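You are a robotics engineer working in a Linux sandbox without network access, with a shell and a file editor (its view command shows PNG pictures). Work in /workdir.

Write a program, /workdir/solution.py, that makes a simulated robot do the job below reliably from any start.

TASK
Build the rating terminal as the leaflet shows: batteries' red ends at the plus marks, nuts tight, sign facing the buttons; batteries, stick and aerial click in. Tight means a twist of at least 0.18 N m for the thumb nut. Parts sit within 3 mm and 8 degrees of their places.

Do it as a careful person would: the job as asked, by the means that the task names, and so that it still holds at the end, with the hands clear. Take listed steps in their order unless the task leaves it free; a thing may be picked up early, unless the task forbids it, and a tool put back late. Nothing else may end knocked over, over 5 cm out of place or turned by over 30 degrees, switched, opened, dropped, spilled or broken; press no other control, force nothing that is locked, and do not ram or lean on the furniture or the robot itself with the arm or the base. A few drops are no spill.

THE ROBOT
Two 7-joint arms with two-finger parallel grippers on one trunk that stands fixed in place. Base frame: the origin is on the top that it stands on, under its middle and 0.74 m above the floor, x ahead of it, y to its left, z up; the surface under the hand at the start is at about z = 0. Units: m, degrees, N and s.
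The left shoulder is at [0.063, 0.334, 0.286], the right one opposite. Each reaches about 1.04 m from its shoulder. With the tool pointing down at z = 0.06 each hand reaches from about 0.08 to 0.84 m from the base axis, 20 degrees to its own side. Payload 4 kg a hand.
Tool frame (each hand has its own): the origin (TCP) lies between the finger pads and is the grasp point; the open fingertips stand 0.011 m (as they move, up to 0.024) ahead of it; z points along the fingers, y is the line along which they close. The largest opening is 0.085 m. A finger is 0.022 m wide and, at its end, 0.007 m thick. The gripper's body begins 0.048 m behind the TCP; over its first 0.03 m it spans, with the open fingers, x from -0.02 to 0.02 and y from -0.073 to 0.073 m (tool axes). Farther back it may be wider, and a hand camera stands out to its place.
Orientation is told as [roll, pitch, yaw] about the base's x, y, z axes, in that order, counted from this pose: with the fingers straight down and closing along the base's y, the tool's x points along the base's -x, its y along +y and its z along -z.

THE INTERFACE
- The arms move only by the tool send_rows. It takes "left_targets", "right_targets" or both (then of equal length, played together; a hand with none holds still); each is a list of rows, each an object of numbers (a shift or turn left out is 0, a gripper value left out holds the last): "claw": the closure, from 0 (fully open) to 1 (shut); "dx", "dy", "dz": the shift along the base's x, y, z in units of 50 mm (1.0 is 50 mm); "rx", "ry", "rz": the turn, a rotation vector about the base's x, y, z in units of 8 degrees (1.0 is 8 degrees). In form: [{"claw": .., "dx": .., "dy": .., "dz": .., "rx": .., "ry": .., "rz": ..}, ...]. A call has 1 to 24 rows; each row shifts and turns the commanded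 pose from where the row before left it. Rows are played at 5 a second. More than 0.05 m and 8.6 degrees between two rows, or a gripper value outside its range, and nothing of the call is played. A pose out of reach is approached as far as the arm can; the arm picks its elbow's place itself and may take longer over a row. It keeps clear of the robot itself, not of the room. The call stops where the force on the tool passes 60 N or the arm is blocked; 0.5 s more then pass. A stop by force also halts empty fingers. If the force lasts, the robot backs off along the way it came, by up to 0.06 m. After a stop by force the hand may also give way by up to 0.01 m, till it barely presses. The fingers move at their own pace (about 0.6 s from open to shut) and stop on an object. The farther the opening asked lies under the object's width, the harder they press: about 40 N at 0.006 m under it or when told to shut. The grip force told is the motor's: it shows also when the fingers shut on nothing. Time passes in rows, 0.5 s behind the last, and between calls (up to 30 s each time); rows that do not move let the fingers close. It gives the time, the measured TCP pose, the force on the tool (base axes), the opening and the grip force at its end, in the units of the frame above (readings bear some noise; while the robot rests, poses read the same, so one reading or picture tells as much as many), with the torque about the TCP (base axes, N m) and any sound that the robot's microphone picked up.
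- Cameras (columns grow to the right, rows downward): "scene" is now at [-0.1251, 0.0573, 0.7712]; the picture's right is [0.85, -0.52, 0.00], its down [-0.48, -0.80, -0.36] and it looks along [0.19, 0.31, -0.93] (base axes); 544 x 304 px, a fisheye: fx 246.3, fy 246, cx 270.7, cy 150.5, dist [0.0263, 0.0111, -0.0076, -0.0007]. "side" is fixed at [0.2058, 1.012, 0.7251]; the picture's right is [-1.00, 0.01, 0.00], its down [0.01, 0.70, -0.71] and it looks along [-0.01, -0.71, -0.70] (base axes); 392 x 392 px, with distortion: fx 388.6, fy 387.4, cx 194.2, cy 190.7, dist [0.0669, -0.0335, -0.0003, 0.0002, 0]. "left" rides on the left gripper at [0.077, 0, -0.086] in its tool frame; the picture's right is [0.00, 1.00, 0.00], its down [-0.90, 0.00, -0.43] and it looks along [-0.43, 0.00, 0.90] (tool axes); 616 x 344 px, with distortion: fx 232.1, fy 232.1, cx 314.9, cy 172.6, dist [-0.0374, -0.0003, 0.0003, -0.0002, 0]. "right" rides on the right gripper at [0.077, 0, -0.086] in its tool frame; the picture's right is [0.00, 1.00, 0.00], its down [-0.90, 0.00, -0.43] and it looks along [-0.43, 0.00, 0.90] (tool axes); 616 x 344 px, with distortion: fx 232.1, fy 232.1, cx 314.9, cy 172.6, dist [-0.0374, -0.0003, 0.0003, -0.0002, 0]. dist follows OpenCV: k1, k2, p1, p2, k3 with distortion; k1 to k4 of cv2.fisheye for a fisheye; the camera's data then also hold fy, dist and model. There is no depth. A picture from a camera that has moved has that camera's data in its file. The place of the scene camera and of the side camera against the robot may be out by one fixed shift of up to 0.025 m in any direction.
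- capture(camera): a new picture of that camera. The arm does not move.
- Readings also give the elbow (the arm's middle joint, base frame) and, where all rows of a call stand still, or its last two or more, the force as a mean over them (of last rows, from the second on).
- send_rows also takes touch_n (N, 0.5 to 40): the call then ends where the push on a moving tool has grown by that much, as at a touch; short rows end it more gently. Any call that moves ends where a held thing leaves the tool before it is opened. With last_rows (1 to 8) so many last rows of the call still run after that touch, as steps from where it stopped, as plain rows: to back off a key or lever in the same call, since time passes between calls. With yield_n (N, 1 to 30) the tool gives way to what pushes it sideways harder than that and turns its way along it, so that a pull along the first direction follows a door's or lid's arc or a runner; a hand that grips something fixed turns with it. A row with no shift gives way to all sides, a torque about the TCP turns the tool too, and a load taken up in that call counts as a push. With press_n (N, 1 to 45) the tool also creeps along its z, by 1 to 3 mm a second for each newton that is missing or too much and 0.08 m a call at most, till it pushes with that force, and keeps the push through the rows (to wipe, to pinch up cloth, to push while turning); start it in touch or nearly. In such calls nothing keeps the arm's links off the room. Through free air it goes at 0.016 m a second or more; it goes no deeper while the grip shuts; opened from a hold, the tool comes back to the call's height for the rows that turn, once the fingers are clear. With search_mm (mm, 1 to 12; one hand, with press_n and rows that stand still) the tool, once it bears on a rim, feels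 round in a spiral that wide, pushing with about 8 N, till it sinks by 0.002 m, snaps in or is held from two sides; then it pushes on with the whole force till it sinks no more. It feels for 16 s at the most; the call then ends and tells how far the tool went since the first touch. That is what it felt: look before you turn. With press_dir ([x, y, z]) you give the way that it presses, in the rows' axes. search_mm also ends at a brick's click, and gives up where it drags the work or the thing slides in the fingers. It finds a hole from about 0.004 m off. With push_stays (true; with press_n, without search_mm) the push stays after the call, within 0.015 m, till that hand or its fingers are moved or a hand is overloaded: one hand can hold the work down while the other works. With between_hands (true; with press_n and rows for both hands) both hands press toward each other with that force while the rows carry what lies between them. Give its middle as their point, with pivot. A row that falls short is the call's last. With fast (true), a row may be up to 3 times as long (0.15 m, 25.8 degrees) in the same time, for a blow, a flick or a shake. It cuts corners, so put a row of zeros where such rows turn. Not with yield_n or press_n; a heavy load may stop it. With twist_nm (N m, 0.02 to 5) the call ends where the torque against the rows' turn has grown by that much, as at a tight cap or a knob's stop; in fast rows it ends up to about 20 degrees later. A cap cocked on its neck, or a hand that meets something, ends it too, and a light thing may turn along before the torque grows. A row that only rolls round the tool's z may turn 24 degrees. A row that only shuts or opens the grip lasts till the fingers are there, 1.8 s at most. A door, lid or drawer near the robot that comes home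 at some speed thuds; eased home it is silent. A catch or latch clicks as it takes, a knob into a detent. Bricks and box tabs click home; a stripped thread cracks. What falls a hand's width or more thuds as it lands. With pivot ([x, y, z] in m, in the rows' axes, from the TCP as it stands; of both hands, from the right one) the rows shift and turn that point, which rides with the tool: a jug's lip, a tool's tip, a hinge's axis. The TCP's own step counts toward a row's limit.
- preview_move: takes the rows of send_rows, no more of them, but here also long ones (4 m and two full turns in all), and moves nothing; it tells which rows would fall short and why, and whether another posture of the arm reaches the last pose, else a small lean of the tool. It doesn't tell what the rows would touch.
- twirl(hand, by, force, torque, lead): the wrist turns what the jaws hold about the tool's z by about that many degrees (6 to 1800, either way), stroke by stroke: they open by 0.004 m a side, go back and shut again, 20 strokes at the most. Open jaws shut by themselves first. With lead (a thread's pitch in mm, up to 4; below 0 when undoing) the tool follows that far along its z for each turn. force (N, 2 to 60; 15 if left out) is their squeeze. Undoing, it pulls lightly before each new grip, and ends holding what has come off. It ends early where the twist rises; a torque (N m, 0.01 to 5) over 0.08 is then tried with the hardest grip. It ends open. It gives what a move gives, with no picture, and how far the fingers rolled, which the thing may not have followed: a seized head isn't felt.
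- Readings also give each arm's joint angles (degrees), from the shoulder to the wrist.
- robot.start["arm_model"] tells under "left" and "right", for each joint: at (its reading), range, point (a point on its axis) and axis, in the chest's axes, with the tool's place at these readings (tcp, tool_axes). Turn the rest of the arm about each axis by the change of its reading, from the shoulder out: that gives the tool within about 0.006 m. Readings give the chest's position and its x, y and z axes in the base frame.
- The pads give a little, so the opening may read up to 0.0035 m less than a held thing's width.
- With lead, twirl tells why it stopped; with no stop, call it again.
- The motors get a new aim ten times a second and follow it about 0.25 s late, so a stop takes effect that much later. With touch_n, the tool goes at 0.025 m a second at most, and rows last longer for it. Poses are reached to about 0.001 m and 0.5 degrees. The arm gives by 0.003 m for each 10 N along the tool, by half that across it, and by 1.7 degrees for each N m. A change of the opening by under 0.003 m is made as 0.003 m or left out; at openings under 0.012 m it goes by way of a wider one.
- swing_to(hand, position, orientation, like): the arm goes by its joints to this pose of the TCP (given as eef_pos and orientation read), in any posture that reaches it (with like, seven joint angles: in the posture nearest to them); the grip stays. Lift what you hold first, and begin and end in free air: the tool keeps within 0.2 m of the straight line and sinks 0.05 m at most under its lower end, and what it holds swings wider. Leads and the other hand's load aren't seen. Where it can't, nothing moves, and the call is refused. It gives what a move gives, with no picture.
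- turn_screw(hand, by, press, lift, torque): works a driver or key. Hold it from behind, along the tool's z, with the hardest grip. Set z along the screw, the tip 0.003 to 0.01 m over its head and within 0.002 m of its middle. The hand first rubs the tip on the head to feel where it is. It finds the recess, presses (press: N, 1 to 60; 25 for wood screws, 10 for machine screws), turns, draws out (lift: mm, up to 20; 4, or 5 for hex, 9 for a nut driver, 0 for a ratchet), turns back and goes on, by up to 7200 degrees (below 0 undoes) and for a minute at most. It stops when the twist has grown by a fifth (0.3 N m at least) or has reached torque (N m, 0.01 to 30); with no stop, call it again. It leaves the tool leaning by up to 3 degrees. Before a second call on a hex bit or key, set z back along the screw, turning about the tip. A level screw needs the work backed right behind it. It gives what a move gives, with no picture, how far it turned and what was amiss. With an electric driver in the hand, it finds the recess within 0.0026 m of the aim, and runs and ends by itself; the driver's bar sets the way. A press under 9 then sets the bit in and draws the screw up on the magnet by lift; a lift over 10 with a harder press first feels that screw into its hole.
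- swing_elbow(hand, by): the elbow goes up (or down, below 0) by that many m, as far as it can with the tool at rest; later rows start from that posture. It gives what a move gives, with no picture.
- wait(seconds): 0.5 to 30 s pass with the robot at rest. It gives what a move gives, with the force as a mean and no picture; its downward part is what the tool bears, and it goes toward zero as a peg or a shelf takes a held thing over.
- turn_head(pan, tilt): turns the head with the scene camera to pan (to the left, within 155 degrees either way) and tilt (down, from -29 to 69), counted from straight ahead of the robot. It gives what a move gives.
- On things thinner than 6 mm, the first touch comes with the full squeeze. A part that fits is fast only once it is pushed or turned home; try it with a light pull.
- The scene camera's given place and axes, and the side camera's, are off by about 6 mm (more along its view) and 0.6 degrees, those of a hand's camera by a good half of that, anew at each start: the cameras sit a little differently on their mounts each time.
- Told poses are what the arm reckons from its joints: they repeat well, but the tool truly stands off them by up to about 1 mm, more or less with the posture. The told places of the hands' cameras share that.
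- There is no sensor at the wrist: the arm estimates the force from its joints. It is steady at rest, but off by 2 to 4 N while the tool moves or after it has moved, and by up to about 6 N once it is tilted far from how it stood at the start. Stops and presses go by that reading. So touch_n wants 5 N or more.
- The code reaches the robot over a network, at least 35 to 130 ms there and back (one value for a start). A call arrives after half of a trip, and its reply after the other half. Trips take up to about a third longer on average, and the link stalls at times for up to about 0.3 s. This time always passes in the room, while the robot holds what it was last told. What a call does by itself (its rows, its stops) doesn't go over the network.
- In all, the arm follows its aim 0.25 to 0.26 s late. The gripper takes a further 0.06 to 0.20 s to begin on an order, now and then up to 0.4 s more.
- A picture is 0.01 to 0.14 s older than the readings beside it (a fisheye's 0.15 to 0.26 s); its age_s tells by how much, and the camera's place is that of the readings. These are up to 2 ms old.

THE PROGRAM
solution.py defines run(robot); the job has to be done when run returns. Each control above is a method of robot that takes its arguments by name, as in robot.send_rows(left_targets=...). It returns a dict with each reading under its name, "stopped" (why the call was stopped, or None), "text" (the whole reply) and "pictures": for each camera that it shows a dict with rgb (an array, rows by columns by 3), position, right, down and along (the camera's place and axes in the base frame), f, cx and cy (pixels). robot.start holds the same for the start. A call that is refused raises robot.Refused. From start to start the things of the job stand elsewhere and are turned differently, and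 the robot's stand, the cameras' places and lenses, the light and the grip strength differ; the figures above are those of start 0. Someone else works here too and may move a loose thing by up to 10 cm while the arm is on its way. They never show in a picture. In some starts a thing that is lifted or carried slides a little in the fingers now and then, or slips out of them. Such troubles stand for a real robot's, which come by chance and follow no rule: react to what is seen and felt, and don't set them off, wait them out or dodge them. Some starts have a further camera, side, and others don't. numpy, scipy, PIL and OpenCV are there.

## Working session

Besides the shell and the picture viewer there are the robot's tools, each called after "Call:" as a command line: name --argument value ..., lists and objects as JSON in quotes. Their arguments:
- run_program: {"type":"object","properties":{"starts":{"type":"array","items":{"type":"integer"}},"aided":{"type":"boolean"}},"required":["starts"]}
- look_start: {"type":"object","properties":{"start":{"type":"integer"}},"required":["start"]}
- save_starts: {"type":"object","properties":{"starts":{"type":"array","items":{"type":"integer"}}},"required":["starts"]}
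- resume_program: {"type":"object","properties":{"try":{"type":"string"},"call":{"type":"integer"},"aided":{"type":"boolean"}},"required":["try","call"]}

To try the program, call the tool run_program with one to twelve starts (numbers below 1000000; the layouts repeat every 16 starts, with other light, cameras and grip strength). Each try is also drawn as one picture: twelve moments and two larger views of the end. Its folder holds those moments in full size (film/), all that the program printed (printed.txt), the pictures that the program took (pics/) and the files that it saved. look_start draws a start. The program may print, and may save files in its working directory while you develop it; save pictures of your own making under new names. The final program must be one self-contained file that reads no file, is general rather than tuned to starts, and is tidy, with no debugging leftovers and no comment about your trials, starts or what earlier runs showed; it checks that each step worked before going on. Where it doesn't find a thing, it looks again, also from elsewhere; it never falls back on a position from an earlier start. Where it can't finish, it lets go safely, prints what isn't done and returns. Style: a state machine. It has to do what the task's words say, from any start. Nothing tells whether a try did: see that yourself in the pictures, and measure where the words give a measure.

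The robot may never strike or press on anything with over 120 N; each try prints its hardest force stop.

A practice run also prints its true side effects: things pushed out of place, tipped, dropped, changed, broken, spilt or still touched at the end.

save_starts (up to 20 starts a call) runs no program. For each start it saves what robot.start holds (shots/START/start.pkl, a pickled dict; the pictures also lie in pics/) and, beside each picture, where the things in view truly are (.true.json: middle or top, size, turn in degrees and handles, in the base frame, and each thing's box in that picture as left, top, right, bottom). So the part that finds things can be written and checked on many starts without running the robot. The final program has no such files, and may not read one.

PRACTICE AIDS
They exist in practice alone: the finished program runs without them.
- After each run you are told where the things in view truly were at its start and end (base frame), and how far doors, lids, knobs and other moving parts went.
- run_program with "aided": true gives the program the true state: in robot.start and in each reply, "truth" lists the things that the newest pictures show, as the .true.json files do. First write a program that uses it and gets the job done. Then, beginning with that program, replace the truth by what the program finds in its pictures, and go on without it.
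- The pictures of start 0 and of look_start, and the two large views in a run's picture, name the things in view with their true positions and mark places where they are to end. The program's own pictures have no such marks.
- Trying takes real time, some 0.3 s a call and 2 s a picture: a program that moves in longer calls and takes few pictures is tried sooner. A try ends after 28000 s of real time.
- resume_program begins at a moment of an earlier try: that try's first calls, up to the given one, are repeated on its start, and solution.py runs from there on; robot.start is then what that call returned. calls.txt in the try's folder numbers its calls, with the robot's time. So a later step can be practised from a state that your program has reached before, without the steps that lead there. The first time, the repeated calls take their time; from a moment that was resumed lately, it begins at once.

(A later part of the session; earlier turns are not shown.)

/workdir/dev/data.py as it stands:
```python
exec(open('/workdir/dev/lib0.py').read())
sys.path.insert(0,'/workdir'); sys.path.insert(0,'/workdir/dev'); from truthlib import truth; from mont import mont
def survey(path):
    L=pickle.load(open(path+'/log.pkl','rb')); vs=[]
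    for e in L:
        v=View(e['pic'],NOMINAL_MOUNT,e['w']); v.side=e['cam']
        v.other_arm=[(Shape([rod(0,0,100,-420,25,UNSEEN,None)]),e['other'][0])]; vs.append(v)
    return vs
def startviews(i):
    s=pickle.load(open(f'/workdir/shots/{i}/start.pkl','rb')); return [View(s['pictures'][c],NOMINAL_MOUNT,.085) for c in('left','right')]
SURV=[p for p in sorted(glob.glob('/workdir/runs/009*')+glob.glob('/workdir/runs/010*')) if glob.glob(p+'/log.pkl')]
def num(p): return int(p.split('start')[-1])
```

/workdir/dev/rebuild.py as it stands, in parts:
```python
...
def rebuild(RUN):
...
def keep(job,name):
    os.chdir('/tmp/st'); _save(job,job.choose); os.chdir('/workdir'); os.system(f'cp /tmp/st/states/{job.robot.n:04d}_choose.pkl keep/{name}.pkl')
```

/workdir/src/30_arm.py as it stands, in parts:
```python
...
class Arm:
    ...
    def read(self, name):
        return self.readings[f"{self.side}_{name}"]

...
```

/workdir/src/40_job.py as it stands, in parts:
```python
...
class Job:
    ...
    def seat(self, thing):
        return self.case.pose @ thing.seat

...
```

View /workdir/v/a.png

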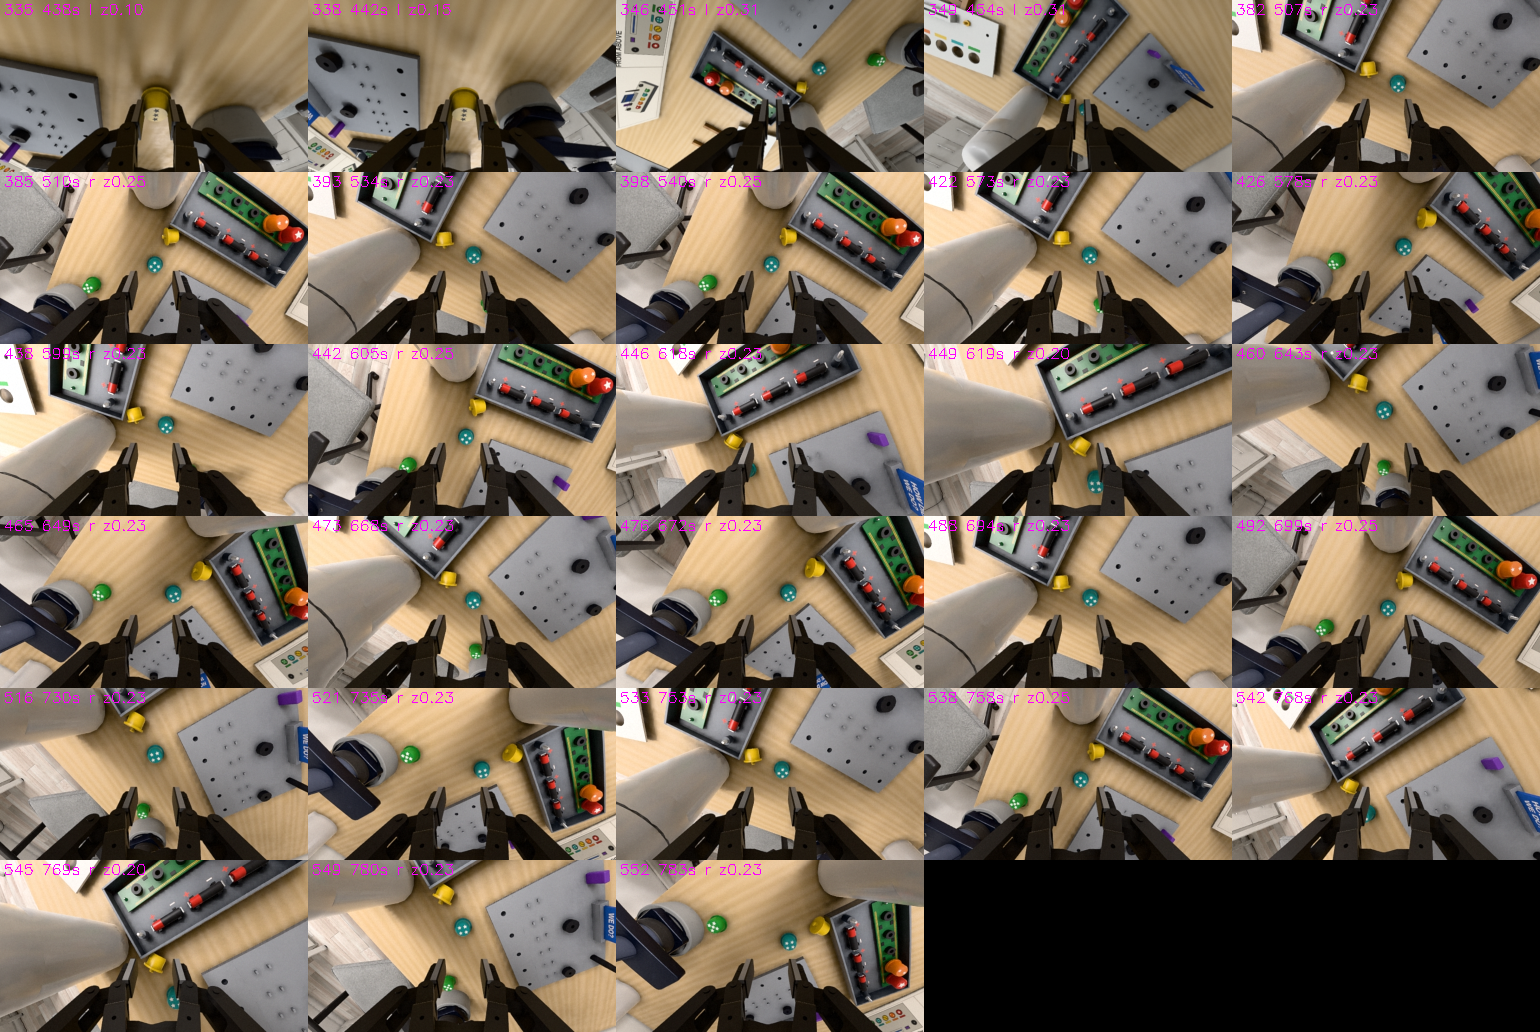

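View /workdir/v/b.png

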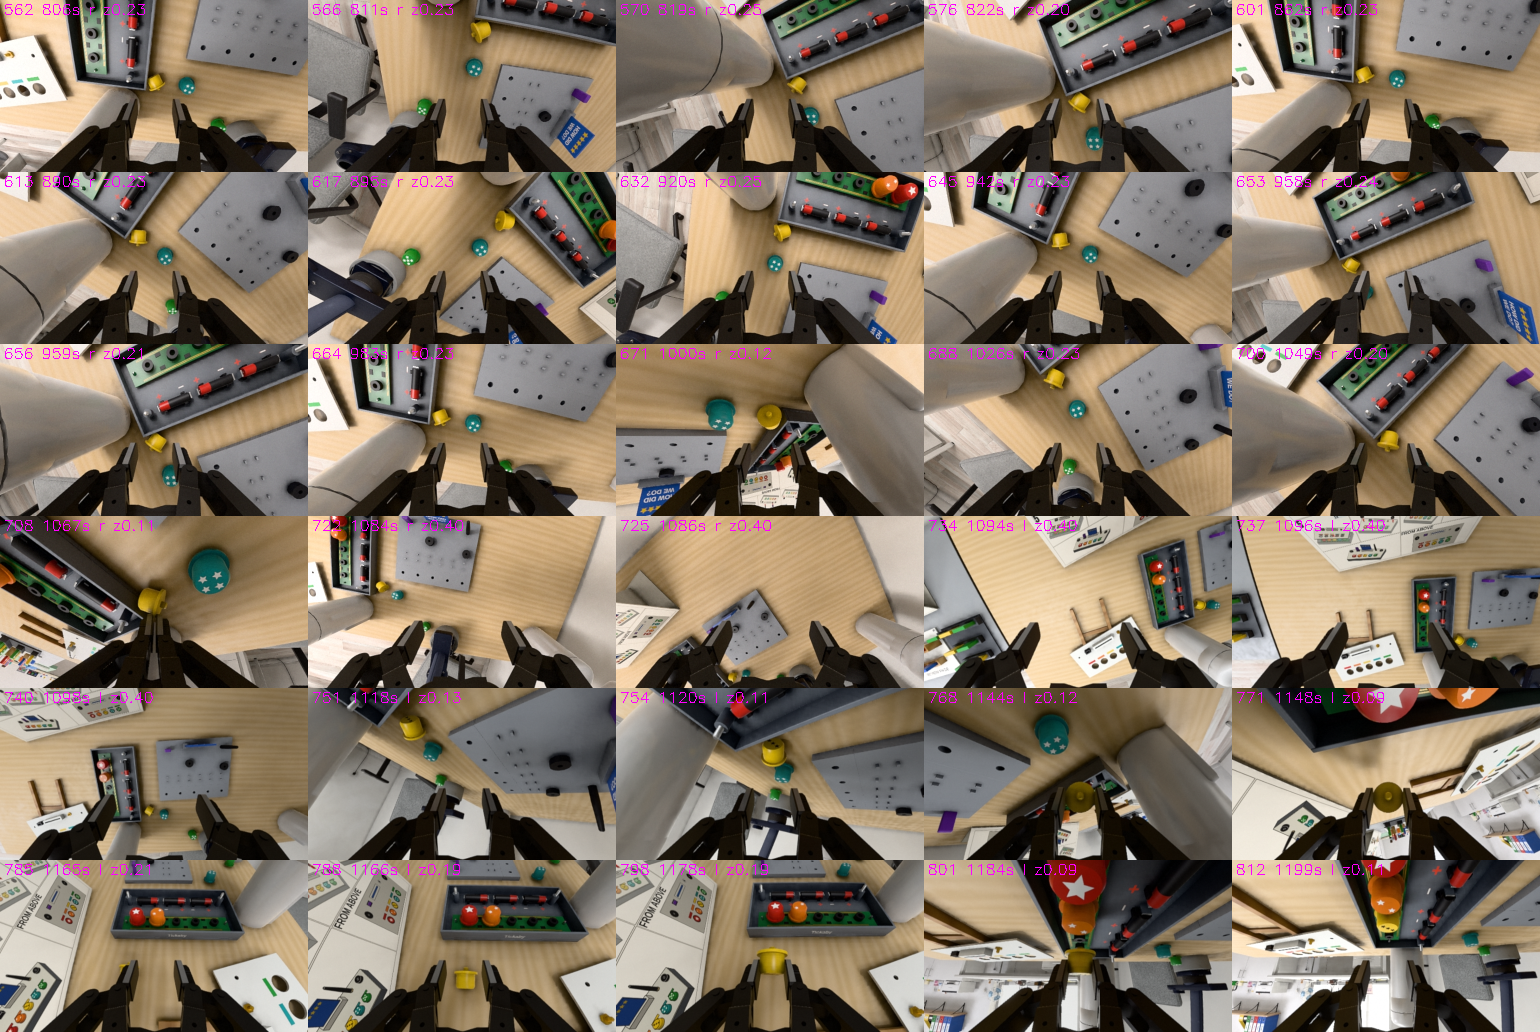

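```bash
cd /workdir; cat dev/rebuild.py; cat dev/harness.py; cat dev/st.py
```

```text
exec(open('/workdir/dev/st.py').read())
refit=_refit
def caps(run): return [int(l.split()[0]) for l in open(sorted(glob.glob("runs/"+run+"*"))[0]+'/calls.txt') if 'capture' in l]
def rebuild(RUN):
    job=load('054_start134',int(os.path.basename(sorted(glob.glob('runs/054_start134/states/*survey*'))[0])[:4]),'survey'); C=caps(RUN)
    def P(n,w):
        v=pic(RUN,n,job,w); v.side='left' if 'left' in picfile(RUN,n) else 'right'; v.in_the_way=[]; return v
    job.views=[P(n,.085) for n in C[:8]]
    job.right_end=-.39; job.see_table(); job.find_large(job.tray,job.case,job.board,job.plate)
    job.leaflet=find_leaflet(Evidence(job.views,job.bodies()),job.table)
    for arm,ns in ((job.left,C[8:12]),(job.right,C[12:16])):
        views=[P(n,w) for n,w in zip(ns,(.085,.03,.06,.015))]
        arm.mount,pose,q=calibrate(views,CASE,job.case.pose,job.furniture); print(views[0].side,q)
        if arm is job.left: job.set_case(pose)
        arm.offset=arm.offset+job.case.pose[:3,3]-pose[:3,3]
        for view in job.views+views:
            if view.side==arm.side: view.mount,view.offset=arm.mount,arm.offset
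    job.read_marks(views); job.find_parts()
    job.robot=job.left.robot=job.right.robot=types.SimpleNamespace(n=0)
    return job
def keep(job,name):
    os.chdir('/tmp/st'); _save(job,job.choose); os.chdir('/workdir'); os.system(f'cp /tmp/st/states/{job.robot.n:04d}_choose.pkl keep/{name}.pkl')

# ======================= dev harness (not part of the final program)
import pickle, sys, types, io, os, glob, time
_G=globals(); _m=types.ModuleType('sol'); _m.__dict__.update(_G); sys.modules['sol']=_m
for _v in list(_G.values()):
    if isinstance(_v,type) and _v.__module__==__name__: _v.__module__='sol'
np.set_printoptions(precision=2,suppress=True,linewidth=200)
_LOG=open('log.txt','w')
_ELB=open('elbow.txt','w')
def log(*a): print(*a,file=_LOG,flush=True)
def _consts():
    c={}
    for k,v in _G.items():
        if isinstance(v,(Shape,Flat,Small,Kind)) or k in ("stick_plug","sign_print"): c[k]=v
    return c
class _Spy:
    def __init__(s,r): s._r=r; s.start=r.start; s.Refused=r.Refused; s.n=0; s.t=r.start['time']; s.last=None; s.j={}; s.bad=0; s.truth=r.start.get('truth')
    def __getattr__(s,name):
        def f(**k):
            s.n+=1
            try: r=getattr(s._r,name)(**k)
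            except s.Refused as e: log('   REFUSED',name,e); raise
            s.t=r.get('time',s.t)
            s.j={a:r.get(a+'_joint angles',s.j.get(a)) for a in('left','right')}
            if name not in('capture','preview_move'): print(s.n,name,*[(a[0],r[a+'_elbow'],s.j[a]) for a in ('left','right')],file=_ELB,flush=True)
            if r.get('truth'): s.truth=r['truth']
            if name=='capture': s.last=s.n; return r
            extra=[l for l in r['text'].split('\n') if l and not l.startswith(('stops so far','left joints','right joints','left_','right_','chest','head','time','truth','every row'))]
            extra=[l.split(';')[0].replace('the force on the tool changed by as much as was asked','TOUCH') if 'as was asked' in l else l for l in extra]
            opt={a:b for a,b in k.items() if not a.endswith('targets') and a!='press_dir'}
            h=k.get('hand') or ('left' if 'left_targets' in k else 'right')
            rows=k.get(h+'_targets',[]); claw=rows and 'claw' in rows[-1]
            if name=='preview_move':
                s.bad+=bool(extra)
                if extra and s.bad%10==1: log(f'   #{s.n} preview({s.bad})',str(extra)[str(extra).find('('):][:90],s.j.get(h))
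            elif name=='swing_to' and not extra: log(f'   #{s.n} swing {h[0]}',np.round(k['like']),np.round(np.array(s.j[h])-k['like']),np.round((np.array(r[h+'_eef_pos'])-k['position'])*1e3,1))
            elif name=='twirl': log(f'   #{s.n} twirl',round(k['by']),'z',r[h+'_eef_pos'][2],*extra,s.j[h])
            elif _STATE=='tighten' and not extra: print(round(r[h+'_torque'][2],2),end=' ',file=_LOG)
            elif extra or (opt and _STATE!='pick') or (claw and rows[-1]['claw']>.99) or VERBOSE:
                log(f'   #{s.n} {s.t} {h[0]} {name if name!="send_rows" else len(rows)}',opt,'z',round(r[h+'_eef_pos'][2]*1e3,1),'F',r[h+'_wrist_force'],*([np.array(r[h+'_eef_pos'][:2])*1e3,'M',r[h+'_torque']] if VERBOSE else []),'w',r[h+'_grip_width'],r[h+'_grasp_force'],*extra,*([r[h+'_joint angles']] if VERBOSE else []))
            return r
        return f
def _save(job,state):
    if state.__name__ not in SAVE: return
    ids={id(v):k for k,v in _consts().items()}; ids[id(job.robot)]='ROBOT'
    class P(pickle.Pickler):
        def persistent_id(s,o): return ids.get(id(o))
    os.makedirs('states',exist_ok=True)
    tones={id(v):v.__dict__.pop('tones',None) for v in job.views}
    for v in job.views: v.rgb=v.rgb.astype(np.uint8)
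    P(open(f'states/{job.robot.n:04d}_{state.__name__}.pkl','wb')).dump((job,state.__name__,job.robot.n))
    for v in job.views:
        v.rgb=v.rgb.astype(np.float32)
        if tones[id(v)] is not None: v.tones=tones[id(v)]
def _load(path,robot):
    c=dict(_consts(),ROBOT=robot)
    class U(pickle.Unpickler):
        def persistent_load(s,k): return c[k]
        def find_class(s,m,n): n={'Printed':'Marked'}.get(n,n); return Exception if n=='Refused' else _G[n] if n in _G and m=='sol' else super().find_class(m,n)
    job,name,n=U(open(path,'rb')).load()
    for v in job.views: v.rgb=v.rgb.astype(np.float32); v.__dict__.setdefault('in_the_way',v.__dict__.get('other_arm'))
    job.left.other,job.right.other=job.right,job.left; job.set_parking(); [a.__dict__.setdefault("barred",[]) for a in job.arms]; [t.__dict__.setdefault(k,0) for t in job.things for k in ('searches','misses')]
    return job,name,n
SAVE=('drag_case','draw_out','survey','calibrate','find_parts','choose','pick','align','insert','tighten','release','finish','inspect','recover','push_home')
_fit=fit; _refit=refit; _SPY=None; _STATE=''
def refit(views,shape,T,others,leeway,about=None):
    T2,q=_refit(views,shape,T,others,leeway,about)
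    A=about if about is not None else frame(None,carry(T,shape.middle)); d=to_twist(inverse(A)@T2@inverse(T)@A)
    if _SPY and not sys._getframe(1).f_code.co_name=="confirm": log(f'     fit#{_SPY.last} {"held" if about is not None else "seat" if leeway is SETTLED else "guide"} q={q:.2f} d',np.round(d[:3]*1e3,1),np.round(np.degrees(d[3:]),1))
    return T2,q
_travel=Arm.travel
def _tr(s,goal,bodies,load=np.zeros((0,4)),onward=()):
    try: _travel(s,goal,bodies,load,onward)
    except NoWay as e:
        if _SPY and 'no way' in str(e):
            ws=list(itertools.islice(s.ways(s.aim,goal,np.concatenate([hand_balls(round(s.width,3)),load]),bodies),13))
            if getattr(s,'_nw',None)!=_SPY.n: log('     noway',s.side,len(ws),'ways',s.aim[:3,3],round(heading(s.aim)[0]),'->',goal[:3,3],round(heading(goal)[0]),np.array(s.postures([s.aim,goal])).T.ravel(),np.round(s.read('joint angles')))
            s._nw=_SPY.n; os.makedirs('states',exist_ok=True); pickle.dump((s.side,s.aim,goal,[T for _,T in bodies],load,list(onward),dict(s.readings,pictures=0)),open(f'states/{_SPY.n:04d}_noway.pk','wb'))
        raise
Arm.travel=_tr
def _truth(job,t):
    if t is None or t.pose is None: return ''
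    c=carry(t.pose,t.shape.middle); s=f'{c*1e3} tip{angle(t.pose[:3,2],EZ):.0f}'
    tr=job.robot.truth
    if tr:
        x=min(tr,key=lambda x:length(c-x['centre'])); s+=f' | {x["name"]} {np.round((x["centre"]-c)*1e3,1)} t{x["tilt"]}'
    return s
def run(robot):
    global _SPY,_STATE
    _SPY=spy=_Spy(robot)
    if RESUME and robot.start['time']>0:
        job,name,spy.n=_load(RESUME,spy); state=getattr(job,name); job.left.readings.update({k:v for k,v in robot.start.items() if k!='pictures'})
        fresh=parts_list(job.case)
        for a in job.arms:
            if apart(a.aim,a.pose)[0]>.01: a.aim=a.pose
        for k,v in Job(spy).__dict__.items(): job.__dict__.setdefault(k,v)
        for t in job.things: t.__dict__.setdefault('last_seen',None)
        if job.arm is None: job.arm=job.right
        for a,b in zip(job.things[2:],fresh):
            a.kind,a.finder,a.shape,a.home=b.kind,b.finder,b.shape,b.home; a.seat[:3,3]=b.seat[:3,3]
    else:
        job=Job(spy); state=job.rise
    _JOB[:]=[job]
    while state is not None:
        _STATE=state.__name__; _save(job,state); t0=time.process_time()
        if STOP(job,state): break
        if _STATE not in('choose','bring','align'): log(f'[{spy.n} t={spy.t}] {_STATE}',job.part.name if job.part and _STATE in('approach','seek') else '',_truth(job,job.part) if _STATE in('pick',) else '',f'short {job.short()*1e3:.1f}' if _STATE in('insert','release','tighten') and job.held is not None else '')
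        if _STATE=='pick': m=job.move; log('     move',m.arm.side,'seat' if np.allclose(m.goal,job.seat(job.part)) else f'STAGE {m.goal[:3,3]*1e3}',f'cost {m.cost:.1f} tilt {angle(m.pick.tool[:3,2],-EZ):.0f},{angle(m.place.tool[:3,2],-EZ):.0f} open {m.pick.opening*1e3:.0f},{m.place.opening*1e3:.0f}',np.array(m.arm.postures([m.place.tool])).ravel())
        c0=job.case.pose
        f0=job.failed; state=job.step(state)
        if job.failed is not f0 and job.failed: log('  !! SETBACK',job.failed)
        if _STATE=='drag_case': log('     drag',job.arm.side,(job.case.pose-c0)[:2,3]*1e3,round(wrap(yaw_of(job.case.pose)-yaw_of(c0)),1),'room',round(job.spare_room(c0),3),round(job.spare_room(job.case.pose),3))
        if _STATE=='find_parts':
            for t in job.things: log('    ',t.name,_truth(job,t))
        if _STATE=='calibrate':
            for a in job.arms: d=to_twist(inverse(NOMINAL_MOUNT)@a.mount); log('    ',a.side,d[:3]*1e3,np.degrees(d[3:]),a.offset*1e3)
        if time.process_time()-t0>4: log(f'     cpu {time.process_time()-t0:.0f}')
    print('fitted',sum(t.fitted for t in job.parts),'time',spy.t)
ONLY=(); _JOB=[]; _bring=Job.bring; _release=Job.release; _tighten=Job.tighten; _p2c=Arm.press_to_click; _choose=Job.choose
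def _left(job): return job.part is not None and getattr(job.part,'dropped',0)<DROP(job)
def bring(job):
    t=job.part; arm=job.arm
    if _left(job) and getattr(t,'armed',True):
        t.dropped=getattr(t,'dropped',0)+1; t.armed=False; t.t0=job.robot.n; job.misfits=0
        rng=np.random.default_rng(int(abs(job.case.pose[0,3])*1e7)+job.parts.index(t)*10+t.dropped)
        t.__dict__.setdefault('origin',t.centre); u=np.clip(rng.uniform(-.25,1.25),0,1); c=t.origin*(1-u)+carry(job.seat(t),t.shape.middle)*u
        now=carry(arm.pose@job.held,t.shape.middle); goal=moved(arm.aim,(c-now)*(1,1,0)+rng.normal(size=3)*(.006,.006,0)+(0,0,rng.uniform(-.02,.0)))
        with contextlib.suppress(Setback): job.go(moved(goal,(0,0,max(0,.062-carry(goal@job.held,t.shape.corners)[:,2].min())*(u>.5))))
        log('  ** DROP',t.name,arm.pose[:3,3]*1e3)
        arm.grip(arm.width+.012); job.robot.wait(seconds=.5); arm.grip(0); raise Setback('forced drop')
    return _bring(job)
def _again(job):
    t=job.part; log(f'  ** CYCLE ok {t.name} tries {t.tries} calls {job.robot.n-getattr(t,"t0",0)}')
    if not _left(job) or job.arm.clicked: return None
    job.arm.line(moved(job.arm.aim,.05*EZ),.01); t.tries=0; t.armed=True; return job.bring
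def release(job): return (getattr(job.part,'dropped',0) and _again(job)) or _release(job)
def tighten(job): return (getattr(job.part,'dropped',0) and _again(job)) or _tighten(job)
def _p(arm):
    if not (_JOB and _STATE=='insert' and _left(_JOB[0])): _p2c(arm)
def choose(job):
    if ONLY: job.parts=[t for t in job.parts if t.name in ONLY]
    t=next((t for t in job.parts if not t.fitted),None)
    if t is not None and getattr(t,'dropped',0) and t.tries>PATIENCE-2 and job.held is None:
        log('  ** CYCLE FAILED',t.name); t.fitted=t.inspected=True
    return _choose(job)
Job.bring,Job.release,Job.tighten,Job.choose,Arm.press_to_click=bring,release,tighten,choose,_p
_lg=Job.let_go
def _tt(job,tag):
    x=min(job.robot.truth or [{'centre':0}],key=lambda x:length(carry(job.goal,job.part.shape.middle)-x['centre']))
    if 'name' in x: log('     ~',tag,x['name'],np.round((x['centre']-carry(job.goal,job.part.shape.middle))*1e3,1),'t',x['tilt'],'goal',job.goal[:3,3]*1e3,round(angle(job.goal[:3,2],EZ)),'w',job.arm.width)
def let_go(job,opening):
    if _STATE!='set_down' or job.robot.truth is None: return _lg(job,opening)
    job.look(); _tt(job,'loose'); job.part.pose,job.held=job.arm.pose@job.held,None
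    job.arm.grip(opening); job.arm.line(backed(job.arm.aim,HOVER),0.02); job.look(); _tt(job,'up')
Job.let_go=let_go
# load a saved state offline:  job=load('runs/012_start0', 74)
import glob,sys,os
_cwd=os.getcwd(); os.makedirs('/tmp/st',exist_ok=True); os.chdir('/tmp/st'); __name__='dev'
for f in sorted(glob.glob('/workdir/src/*.py'))+['/workdir/dev/harness.py']: exec(compile(open(f).read(),f,'exec'))
os.chdir('/workdir'); sys.path.insert(0,'dev'); from mont import mont
import json
fit=_fit
def load(run,n,name=''):
    job=_load(sorted(glob.glob(f'{sorted(glob.glob("runs/"+run+"*"))[0]}/states/{n:04d}_{name}*'))[-1],None)[0]
    for a,b in zip(job.things[2:],parts_list(job.case)): a.kind,a.finder,a.shape,a.home=b.kind,b.finder,b.shape,b.home; a.seat[:3,3]=b.seat[:3,3]
    return job
def picfile(run,n):
    d=sorted(glob.glob("runs/"+run+"*"))[0]; caps=[int(l.split()[0]) for l in open(d+'/calls.txt') if 'capture' in l]
    fs=sorted((f for f in glob.glob(d+'/pics/*.png') if not os.path.basename(f).startswith('000_')),key=lambda f:int(os.path.basename(f).split('_')[0]))
    return fs[caps.index(n)-len(caps)]
def pic(run,n,job,w=None):
    f=picfile(run,n); p=json.load(open(f[:-3]+'json')); p['rgb']=cv2.imread(f)[:,:,::-1].copy()
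    a=job.left if 'left' in f else job.right; v=View(p,a.mount,a.width if w is None else w,a.offset); return v
def overlay(v,items,others=(),s=3,size=None,centre=None):
    im=cv2.resize(np.clip(v.rgb,0,255).astype(np.uint8)[:,:,::-1],None,fx=s,fy=s,interpolation=cv2.INTER_CUBIC).copy()
    for (sh,T),col in zip(items,[(255,0,255),(0,255,0),(255,255,0),(0,255,255)]*9):
        e=Edges(v,sh,T,[b for b in list(others)+list(items) if b[1] is not T]+v.hiding)
        for p in v.project(carry(T,e.points)): cv2.circle(im,tuple(np.round((p*s+(s-1)/2)*8).astype(int)),7,col,-1,cv2.LINE_AA,3)
    if size:
        c=v.project(carry(items[0][1],items[0][0].middle) if centre is None else centre)*s; im=cv2.getRectSubPix(im,(size*s,size*s),(float(round(c[0])),float(round(c[1]))))
    return im
def mload(i,pat='*choose*',k=0): return _load(sorted(glob.glob(f'/tmp/mock{i}/states/{pat}'))[k],None)[0]
def top(job,extra=(),s=700):
    im=np.full((int(.8*s),int(1.3*s),3),255,np.uint8); P=lambda p:np.round(np.c_[(0.85-p[:,1])*s,(0.7-p[:,0])*s]).astype(np.int32)
    for (sh,T),col in [(b,(0,0,0)) for b in job.bodies()+job.rest]+[(b,(0,0,255)) for b in extra]:
        if sh is WALL: continue
        for so in (sh.solids if sh is TRUNK else [None]):
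            cv2.polylines(im,[cv2.convexHull(P(carry(T,so.corners() if so else sh.corners)))],True,col,1,cv2.LINE_AA)
        if sh is CASE:
            for p in P(carry(T,[(-.113,.036,0),(.113,.036,0)])): cv2.circle(im,tuple(map(int,p)),4,col,-1)
    return im
def calviews(run,side):
    d=sorted(glob.glob("runs/"+run+"*"))[0]; S=sorted(glob.glob(d+'/states/*')); a=int(os.path.basename([s for s in S if 'calibrate' in s][-1])[:4]); b=int(os.path.basename([s for s in S if 'find_parts' in s][-1])[:4])
    job=load(run,a,'calibrate'); caps=[int(l.split()[0]) for l in open(d+'/calls.txt') if 'capture' in l and a<int(l.split()[0])<=b and side in picfile(run,int(l.split()[0]))]
    return job,[pic(run,n,job,w) for n,w in zip(caps,(.085,.03,.06,.015))]
def state(run,name,k=0): return load(run,int(os.path.basename(sorted(glob.glob(f'{sorted(glob.glob("runs/"+run+"*"))[0]}/states/*{name}*'))[k])[:4]),name)
exec(open('/workdir/dev/data.py').read().split('def truth')[0].split('\n',99)[0]) if 0 else None
def true_things(i):
    out=[]
    for f in sorted(glob.glob(f'/workdir/shots/{i%16}/pics/*true.json')):
        j=json.load(open(f))
        for t in (j if isinstance(j,list) else j['things']):
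            if not any(u['name']==t['name'] and u['centre']==t['centre'] for u in out): out.append(t)
    return out
def true_tray(i):
    t=[t for t in true_things(i) if 'sign' in t['name']][0]; return level(*t['centre'][:2],0,t['yaw'])@shift(0,-.085,0)
```

```bash
cd /workdir; sed -n 286,460p src/40_job.py; sed -n 110,273p src/35_parts.py
```

```text
    def plan(self):
        """The part's next move: to its seat, or to a place from where that is easier, at once or by tipping it over."""
        thing = self.part
        bodies, whim = self.bodies(thing), thing.whim
        kind, arms, source = thing.kind, self.arms, None
        if self.held is None:
            source = Grasps(kind, thing.pose, arms, bodies, whim, self.on_seat(thing))
        else:
            hold = self.move.hold._replace(tool=inverse(self.held), cost=0)
            kind, arms = dataclasses.replace(kind, holds=[hold], in_hand=True), [self.arm]
        move = best_move(source, Grasps(kind, self.seat(thing), arms, bodies, whim, True)) if self.misfits < MISFITS else None
        limit = np.inf if move is None else move.cost - DETOUR
        places = list(self.resting_places(kind.rests)) if limit > 1 else []
        target = Grasps(thing.kind, self.seat(thing), self.arms, bodies, whim, True)
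        tipped = (Grasps(thing.kind, pose, self.arms, bodies, whim) for pose in places if abs(pose[2, :3] @ thing.pose[2, :3]) < 0.7)
        goals = [(DETOUR + last.cost, stage) for stage in tipped if (last := best_move(stage, target, limit - DETOUR))]
        goals = [(0, target)] + sorted(goals, key=lambda goal: goal[0])[:24]
        for pose in places:
            first = best_move(source, Grasps(kind, moved(pose, 0.01 * lies_flat(thing.shape, pose) * EZ), arms, bodies, whim), limit)
            if first is not None:
                stage, onward = Grasps(thing.kind, pose, self.arms, bodies, whim), 120 - angle(pose[:3, 2], thing.pose[:3, 2]) / 3
                for extra, goal in goals:
                    second = best_move(stage, goal, min(onward, limit - first.cost) - extra)
                    onward = extra + second.cost if second else onward
                if first.cost + onward < limit:
                    move, limit = first, first.cost + onward
        if move is None and self.held is not None:
            places = self.resting_places(all_ways(frame(thing.pose[:3, :3])))
            move = next(filter(None, (best_move(None, Grasps(kind, moved(pose, 0.01 * EZ), arms, bodies, whim)) for pose in places)), None)
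        if move is None:
            raise NoGrasp(f"no grasp takes the {thing.name} further")
        return move

    def plan_drag(self):
        """The move of the face plate that takes the case to where the present nut can be turned."""
        plate, whim = self.plate, self.part.whim
        others = self.bodies(self.case, *(thing for thing in self.parts if thing.fitted))
        source = Grasps(PLATE_KIND, plate.pose, self.arms, others, whim)
        for room in (0.02, 0.012):
            for goal in itertools.islice(drags(self.case.pose, others + self.rest, lambda pose: self.spare_room(pose) > room), 20):
                move = best_move(source, Grasps(PLATE_KIND, goal @ plate.seat, self.arms, others, whim), 8)
                if move is not None:
                    return move
        raise Setback("there is no room to turn the thumb nut")

    def reach_for(self, tool, name):
        """Takes the open fingers down around a thing from above."""
        self.go(backed(tool, HOVER), [tool])
        self.arm.line(backed(tool, 0.035))
        if self.arm.feel(tool, 5 * MM, 9) and apart(self.arm.pose, tool)[0] > 2 * MM:
            raise Setback(f"the fingers met something on the way to the {name}")

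    # ---- the states: getting to know the table

    def rise(self):
        for arm in self.arms:
            x, _, z = arm.pose[:3, 3]
            arm.line(moved(arm.aim, (min(0, 0.42 - x), 0, 0.34 - z)), 0.045)
        return self.survey

    def survey(self):
        """Finds the table's ends, the large things and the leaflet."""
        self.look_everywhere(0.05 * bool(self.case.tries))
        self.see_table()
        self.find_large(self.tray, self.case, self.board, self.plate)
        if self.leaflet is None:
            self.leaflet = find_leaflet(Evidence(self.views, self.bodies()), self.table)
        if self.case.pose is None:
            raise Setback("the case was not found")
        return self.calibrate

    def calibrate(self):
        """Finds how each camera sits on its hand, from views of the case all round."""
        for arm in self.arms:
            self.use(arm)
            views = []
            for bearing, opening in ((-120, 0.085), (-40, 0.03), (40, 0.06), (120, 0.015)):
                arm.grip(opening)
                views += self.view_from(self.case.pose[:3, 3], 0.14, bearing)
            if len(views) < 2:
                raise Setback("the case could not be viewed")
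            arm.mount, pose, quality = calibrate(views, CASE, self.case.pose, self.furniture)
            if quality < 0.6:
                raise Setback(f"the {arm.side} camera's place was not found")
            if arm is self.left:
                self.set_case(pose)
            arm.offset = arm.offset + self.case.pose[:3, 3] - pose[:3, 3]
            for view in self.views + views:
                if view.side == arm.side:
                    view.mount, view.offset = arm.mount, arm.offset
        self.read_marks(views)
        return self.find_parts

    def read_marks(self, views):
        """Turns each battery's seat so that its red end lies at the bay's plus mark."""
        spots = np.array([(x, y, 0) for x in range(-3, 4) for y in range(-3, 4)]) * MM
        for battery in self.parts[:len(BAYS)]:
            redness = 0
            for side, view in itertools.product(SIDES, views):
                pixels = view.project(carry(self.case.pose, spots + (battery.seat[0, 3] + side * MARK_X * MM, MARK_Y * MM, FLOOR * MM)))
                colours = view.sample(pixels[None])[0]
                redness += side * np.clip(colours[:, 0] - colours[:, 1], 0, None) @ view.inside(pixels, 1)
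            battery.seat = frame(turn(EY, np.copysign(90, redness))[:3, :3], battery.seat[:3, 3])

    def find_parts(self):
        """Finds everything else in the survey's views, now that the cameras' places are known."""
        if self.leaflet is not None:
            self.leaflet = trace_leaflet(self.views, self.leaflet, self.furniture[:1])
        self.find_large(self.tray, self.board, self.plate)
        for thing in (self.tray, self.board, self.plate):
            if thing.pose is None and self.case.tries < 3:
                raise Setback(f"the {thing.name} was not found")
        if self.board.pose is not None and self.plate.pose is not None:
            self.rest = [(PLATE_REST, self.board.pose @ turn(EZ, 180 * ((inverse(self.board.pose) @ self.plate.pose)[1, 3] < 0)))]
        for thing in sorted(self.parts, key=lambda thing: (thing.home is None, "button" not in thing.name)):
            if thing.pose is None:
                thing.pose = self.search(thing, self.table)
            if thing.pose is None and thing.home is not None and self.tray.pose is not None:
                thing.last_seen = carry(self.tray.pose @ thing.home, thing.shape.middle)
        return self.choose

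    # ---- the states: one part after the other

    def choose(self):
        self.part = next((thing for thing in self.parts if not thing.fitted), None)
        self.misfits = 0
        if self.part is None:
            return self.inspect if self.unfastened() else self.finish
        if self.part.tries > PATIENCE:
            return self.finish
        if self.part.kind.screws and self.spare_room(self.case.pose) < min(4 + 2 * self.part.tries, 10) * MM:
            return self.drag_case
        if self.part is self.plate and self.unfastened():
            return self.inspect
        return self.seek if self.part.pose is None else self.approach

    def drag_case(self):
        """Drags the case by the block on its face plate to where a hand can stand upright over the next stud."""
        plate, (arm, hold, grasp, _, goal, _) = self.plate, self.plan_drag()
        self.part.tries += 1
        self.use(arm)
        arm.grip(grasp.opening)
        self.go(backed(grasp.tool, HOVER), [grasp.tool, goal @ hold.tool])
        self.see_case([self.look()], plate, self.bodies(plate))
        self.reach_for(plate.pose @ hold.tool, plate.name)
        arm.grip(0)
        arm.play([pose @ hold.tool for pose in between(plate.pose, goal, 5 * MM, 2)], touch_n=25)
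        self.set_case(arm.pose @ inverse(plate.seat @ hold.tool))
        arm.grip(grasp.opening)
        arm.line(backed(arm.aim, HOVER), 0.02)
        self.see_case([self.look()] + self.view_from(plate.centre, 0.14, 0), plate, self.bodies(plate))
        return self.choose

    def seek(self):
        """Looks for a part that is missing: by turns around where it was and all over the table, then closely at any trace."""
        thing = self.part
        thing.searches += 1
        if thing.last_seen is None or thing.searches % 2 == 0 or thing.tries % 5 == 4:
            self.look_everywhere(0.05)
            tray = self.search(self.tray, self.table)
            self.tray.pose = self.tray.pose if tray is None else tray
        elif thing.searches == 1:
            self.look_over(thing.last_seen * (1, 1, 0), 0.22)
        else:
            self.look_over((thing.last_seen + np.random.uniform(-0.06, 0.06, 3)) * (1, 1, 0), 0.14)
        thing.pose = self.search(thing, self.table)
        if thing.pose is None and self.views and isinstance(thing.finder, Small):
            traces = list(thing.finder.spots(Evidence(self.views, self.bodies()), self.table))
            if traces:
                self.look_over(traces[(thing.searches - 1) // 2 % len(traces)], 0.12)
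                thing.pose = self.search(thing, self.table)
        if thing.pose is None:
            raise Setback(f"the {thing.name} was not found")
        thing.searches = 0

    @property
    def centre(self):
        return carry(self.pose, self.shape.middle)

    @property
    def whim(self):
        """How much chance may add to the cost of its grasps, so that one that has failed is not taken again and again."""
        return min(0.7 * self.tries, 7)

    def lose(self):
        """Marks it as something that has to be looked for, around where it was."""
        self.last_seen, self.pose, self.fitted = self.centre, None, False


def part(name, kind, guide, x, y, z, attitude=np.eye(4), home=None):
    return Thing(name, kind.finder, kind, guide, shift(x * MM, y * MM, z * MM) @ attitude, home)


def parts_list(case):
    """The parts in the leaflet's order."""
    board = part("switch board", BOARD_KIND, case, 0, BUTTON_Y, RAILS)
    plate = part("face plate", PLATE_KIND, case, 0, 0, PLATE_SEAT)
    top = PLATE_SEAT + PLATE_TOP
    return ([part("battery", BATTERY_KIND, case, x, BAY_Y, 19, turn(EY, 90)) for x in BAYS] + [board]
            + [part(f"{colour} button", button_kind(PAINTS[colour]), board, (k - 2) * BUTTON_PITCH, BUTTON_Y, RAILS + 5)
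               for k, colour in enumerate(BUTTON_COLOURS)] + [plate]
            + [part("thumb nut", NUT_KIND, plate, side * STUD_X, STUD_Y, top + 7) for side in SIDES]
            + [part("memory stick", STICK_KIND, plate, -SOCKET_X, BLOCK_Y, top + 5.2, home=STICK_HOME),
               part("aerial", AERIAL_KIND, plate, SOCKET_X, BLOCK_Y, top + 4, home=AERIAL_HOME),
               part("sign", SIGN_KIND, plate, 0, BLOCK_Y, top + 2, home=SIGN_HOME)])


def lies_flat(shape, pose):
    """Whether a part lies so flat that the fingertips have to reach below it or skim its support."""
    return np.ptp(carry(pose, shape.corners)[:, 2]) < 8 * MM


def unhandiness(arm, points):
    """For each point: how far it lies outside the region in which an arm's upright hand is well at ease."""
    own, other, parked = (lengths((points - spot)[..., :2]) for spot in (arm.shoulder, arm.other.shoulder, arm.other.parking[:3, 3]))
    return np.maximum(np.max([0.31 - own, own - 0.65, 0.22 - other, 0.28 - parked], 0), 0)


def backed(tool, height):
    """The tool's pose drawn up by height, along the faces of its pads."""
    return moved(tool, height * unit(EZ - tool[2, 1] * tool[:3, 1]))


class Grasps:
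    """The best grasp of a part at one pose, for each arm and hold. At its seat the hand should stand more upright."""

    def __init__(self, kind, pose, arms, bodies, whim, at_seat=False):
        self.kind, self.pose, self.bodies = kind, pose, bodies
        self.tools = pose @ np.array(kind.spins)[None] @ np.array([hold.tool for hold in kind.holds])[:, None]
        tools = self.tools.reshape(-1, 4, 4)
        lifted = tools + (shift(0, 0, HOVER) - np.eye(4))
        tilt, lean = np.degrees(np.arccos(np.clip(-tools[:, 2, 2], -1, 1))), np.degrees(np.arcsin(np.abs(tools[:, 2, 1]).clip(0, 1)))
        steepest = 7 if at_seat and kind.screws else 58.5
        awkward = np.where((tilt < steepest) & (lean < 16), (2.5 if at_seat else 1) * (tilt / 30) ** 2 + (lean / 8) ** 2, np.inf)
        awkward += np.repeat([15 * (hold.frail and at_seat and kind.clicks) for hold in kind.holds], len(kind.spins))
        self.least, self.settled = {}, {}
        for arm in arms:
            turned, balks = (arm.postures(tools)[2] / 180) ** 2, arm.balks(tools)
            costs = awkward + 2 * arm.strain(tools) + arm.strain(lifted) + arm.crowded(tools) + 0.5 * turned
            costs += whim * np.random.random(len(tools)) + np.where(at_seat | kind.in_hand | (balks < 3), 3 * balks, np.inf)
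            self.least[arm] = costs.reshape(self.tools.shape[:2])

    def crowding(self, tool, width, opening):
        """What it costs that the hand comes near other things on its way down."""
        wide, shut = hand_balls(round(opening, 4)), hand_balls(round(width + 0.6 * MM, 4))
        itself = [(self.kind.finder.shape, self.pose)]
        if not self.kind.in_hand and clearance([backed(tool, h) for h in (0, 0.01, 0.025)], wide, itself, MM) < 0:
            return np.inf
        nearest = min(clearance([tool], balls, self.bodies, MM) for balls in (wide, shut))
        if nearest < -3 * MM:
            return np.inf
        room = clearance([backed(tool, h) for h in (0.004, 0.014, 0.03, HOVER)], wide, self.bodies, 5 * MM)
        return np.inf if room < -3 * MM else (4 + 3 * (0.5 - nearest / MM)) * (nearest < 0.5 * MM) + ((5 - room / MM) / 2.5) ** 2

    def best(self, arm, index):
        if (arm, index) not in self.settled:
            width, costs = self.kind.holds[index].width, self.least[arm][index]
            best = Grasp(None, None, None, np.inf)
            for k, (margin, extra) in itertools.product(np.argsort(costs), ((12 * MM, 0), (6 * MM, 0.7))):
                if costs[k] + extra < best.cost:
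                    tool, opening = self.tools[index, k], min(width + margin, FULL_OPENING)
                    cost = costs[k] + extra + self.crowding(tool, width, opening)
                    if cost < best.cost:
                        best = Grasp(tool, self.kind.spins[k], opening, cost)
            self.settled[arm, index] = best
        return self.settled[arm, index]


def best_move(source, target, limit=np.inf):
    """The cheapest way to take a part in one grip from the source (None: it is in the hand) to the target, or None."""
    ends = [target] + [source] * (source is not None)
    options = [(hold.cost + sum(end.least[arm][index].min() for end in ends), arm, index, hold)
               for arm in target.least for index, hold in enumerate(target.kind.holds)]
    move = None
    for bound, arm, index, hold in sorted(options, key=lambda option: option[0]):
        if bound >= limit:
            break
        grasps = [end.best(arm, index) for end in ends]
        cost = hold.cost + sum(grasp.cost for grasp in grasps)
        if cost < limit:
            move, limit = Move(arm, hold, grasps[-1], grasps[0], target.pose, cost), cost
    return move


def drags(start, bodies, suits):
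    """Poses that suit the case and that it can be dragged to without nearing the bodies, the nearest first."""
    def gaps(pose):
        return np.array([shape.gap(carry(inverse(T) @ pose, FOOTPRINT)).min() for shape, T in bodies])

    allowed, steps = np.minimum(0.015, gaps(start) - MM), np.arange(-12, 13) * 0.011
    for x, y, yaw in sorted(itertools.product(steps, steps, (0, -13, 13, -26, 26, -45, 45, -70, 70)),
                            key=lambda drag: (np.hypot(*drag[:2]) / 0.05) ** 3 + abs(drag[2] / 30) ** 3):
        goal = moved(start @ turn(EZ, yaw), (x, y, 0))
        if suits(goal) and all((gaps(pose) > allowed).all() for pose in between(start, goal, 0.01, 4)[::-1]):
            yield goal


def ways_out(shape, pose, arms, bodies, whim):
    """Ways to draw a part into the open, the best first: an arm, the pose of its shut fingers on the part's top, and a step."""
    def merit(step):
        room = sum(clearance([shift(*step * share)], halo, bodies, 5 * MM) for share in (0.5, 1))
        return room - 0.1 * min(unhandiness(arm, top + step) for arm in arms) + whim * np.random.random() * MM

    skin = shape.balls(6 * MM)
    skin[:, :3] = carry(pose, skin[:, :3])
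    bottom, top = skin[:, 2].min(), np.r_[carry(pose, shape.middle)[:2], skin[:, 2].max()]
    halo = skin * (1, 1, 0, 0) + (0, 0, bottom + 0.025, 0.02)
    bearings = bearing_of(pose[:3, 2]) + np.arange(0, 360, 15)
    steps = sorted((far * compass(bearing) for far in (0.04, 0.07) for bearing in bearings), key=merit, reverse=True)
    for give, step in itertools.product((0.6 * MM, 2 * MM), steps):
        course = np.array([shift(*step * share) for share in np.linspace(0, 1, 8)])
        if clearance(course[1:], skin[skin[:, 2] > bottom + 3 * MM], bodies, 0) > -give:
            for pitches, lead, arm in itertools.product(([0], (-25, 25)), (0, 3, 6), arms):
                tools = np.array([hold.tool for hold in holds(top / MM + lead * unit(step), 0, [0], bearings, 0, pitches)])
                costs = 3 * arm.strain(tools) + arm.strain(course[-1] @ shift(0, 0, HOVER) @ tools) + arm.crowded(tools)
                for k in np.argsort(costs)[:np.sum(costs < 3)]:
                    if clearance(course @ tools[k], hand_balls(0), bodies, MM) > 0:
                        yield arm, tools[k], step


def resting_places(shape, rests, arms, bodies, table, near):
    """For each of a part's rests: poses on the bare table with room around them, near a point and between the arms."""
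    plan = GRID[::3, ::3]
    for_one, for_both = np.sort([unhandiness(arm, plan) for arm in arms], axis=0)
    eye = np.array([0.3, 0.1, 30.0])
    bare = (cast(bodies, eye, unit(plan.reshape(-1, 3) - eye))[2] < 0).reshape(plan.shape[:2]) & table[::3, ::3]
    room = cv2.distanceTransform(np.pad(bare & (plan[..., 0] > 0.05), 1).astype(np.uint8), cv2.DIST_L2, 5)[1:-1, 1:-1] * 3 * CELL
    for attitude in rests:
        outline = carry(attitude, shape.corners - shape.middle)
        footprint = np.zeros((31, 31), np.uint8)
        cv2.fillConvexPoly(footprint, cv2.convexHull(np.round(outline[:, 1::-1] / (3 * CELL) + 15).astype(np.int32)), 1)
        margin = cv2.erode(room, footprint)
        fitness = np.where(margin > 0.02, 3 * np.minimum(margin, 0.07), -np.inf)
        for wish, unhandy in ((near, for_one), ((0.33, 0.0), for_one), ((0.3, 0.3), for_one), ((0.33, 0.1), 2 * for_both)):
            merit = fitness - 4 * unhandy - lengths(plan[..., :2] - wish[:2])
            if merit.max() > -np.inf:
                spot = plan[np.unravel_index(merit.argmax(), merit.shape)]
                yield moved(attitude, spot - carry(attitude, shape.middle) - outline[:, 2].min() * EZ)
```

```bash
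cd /workdir; sed -n 335,386p runs/066_start172/calls.txt | tr '\n' ';'; cat > /tmp/rb.py <<'E'
exec(open('/workdir/dev/rebuild.py').read())
job=rebuild('066_start172')
for t in job.things: print(t.name, None if t.pose is None else np.round(t.centre*1e3))
for t in job.parts[:6]: t.fitted=True; t.pose=job.seat(t)
y=job.parts[6]; print(y.name); y.pose=None; y.last_seen=np.array([.17,.23,.1]); y.tries=1
job.part=y; job.arm=job.left; job.held=None; job.robot.n=344; job.views=[]
keep(job,'172_344')
E
python /tmp/rb.py
```

```text
335 437.6 s capture;336 440.8 s send_rows;337 441.7 s send_rows;338 441.7 s capture;339 442.1 s preview_move;340 444.6 s send_rows;341 446.2 s wait;342 447.6 s send_rows;343 449.0 s send_rows;344 449.1 s preview_move;345 451.0 s send_rows;346 451.1 s capture;347 451.2 s preview_move;348 454.2 s send_rows;349 454.2 s capture;350 461.3 s send_rows;351 463.8 s swing_to;352 465.4 s swing_to;353 466.8 s swing_to;354 468.3 s swing_to;355 469.6 s swing_to;356 469.6 s preview_move;357 471.6 s swing_to;358 473.1 s swing_to;359 474.5 s swing_to;360 476.1 s swing_to;361 477.6 s swing_to;362 479.1 s swing_to;363 479.2 s preview_move;364 482.0 s swing_to;365 483.5 s swing_to;366 485.0 s swing_to;367 486.4 s swing_to;368 487.9 s swing_to;369 489.6 s swing_to;370 489.7 s preview_move;371 491.6 s swing_to;372 492.9 s swing_to;373 494.4 s swing_to;374 495.9 s swing_to;375 497.2 s swing_to;376 498.7 s swing_to;377 498.8 s preview_move;378 499.7 s send_rows;379 503.2 s swing_to;380 503.3 s preview_move;381 507.1 s send_rows;382 507.2 s capture;383 507.3 s preview_move;384 510.4 s send_rows;385 510.5 s capture;386 519.7 s preview_move;left 0.555741357384546
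right 0.6240942751954476
tray [292.  75.  14.]
case [284. 341.  22.]
battery [438. -23.   7.]
battery [250. -90.   7.]
battery [422. 102.   7.]
switch board [265. 622.  18.]
red button [216.  25.  27.]
orange button [204. 215.  15.]
yellow button [119. -41.  15.]
teal button [138. 186.  16.]
green button [32. 79. 15.]
face plate [ 98. 598.  23.]
thumb nut [303. -22.  18.]
thumb nut [320.  93.  21.]
memory stick [368. 163.  32.]
aerial [367. -15.  51.]
sign [377.  75.  49.]
yellow button
```

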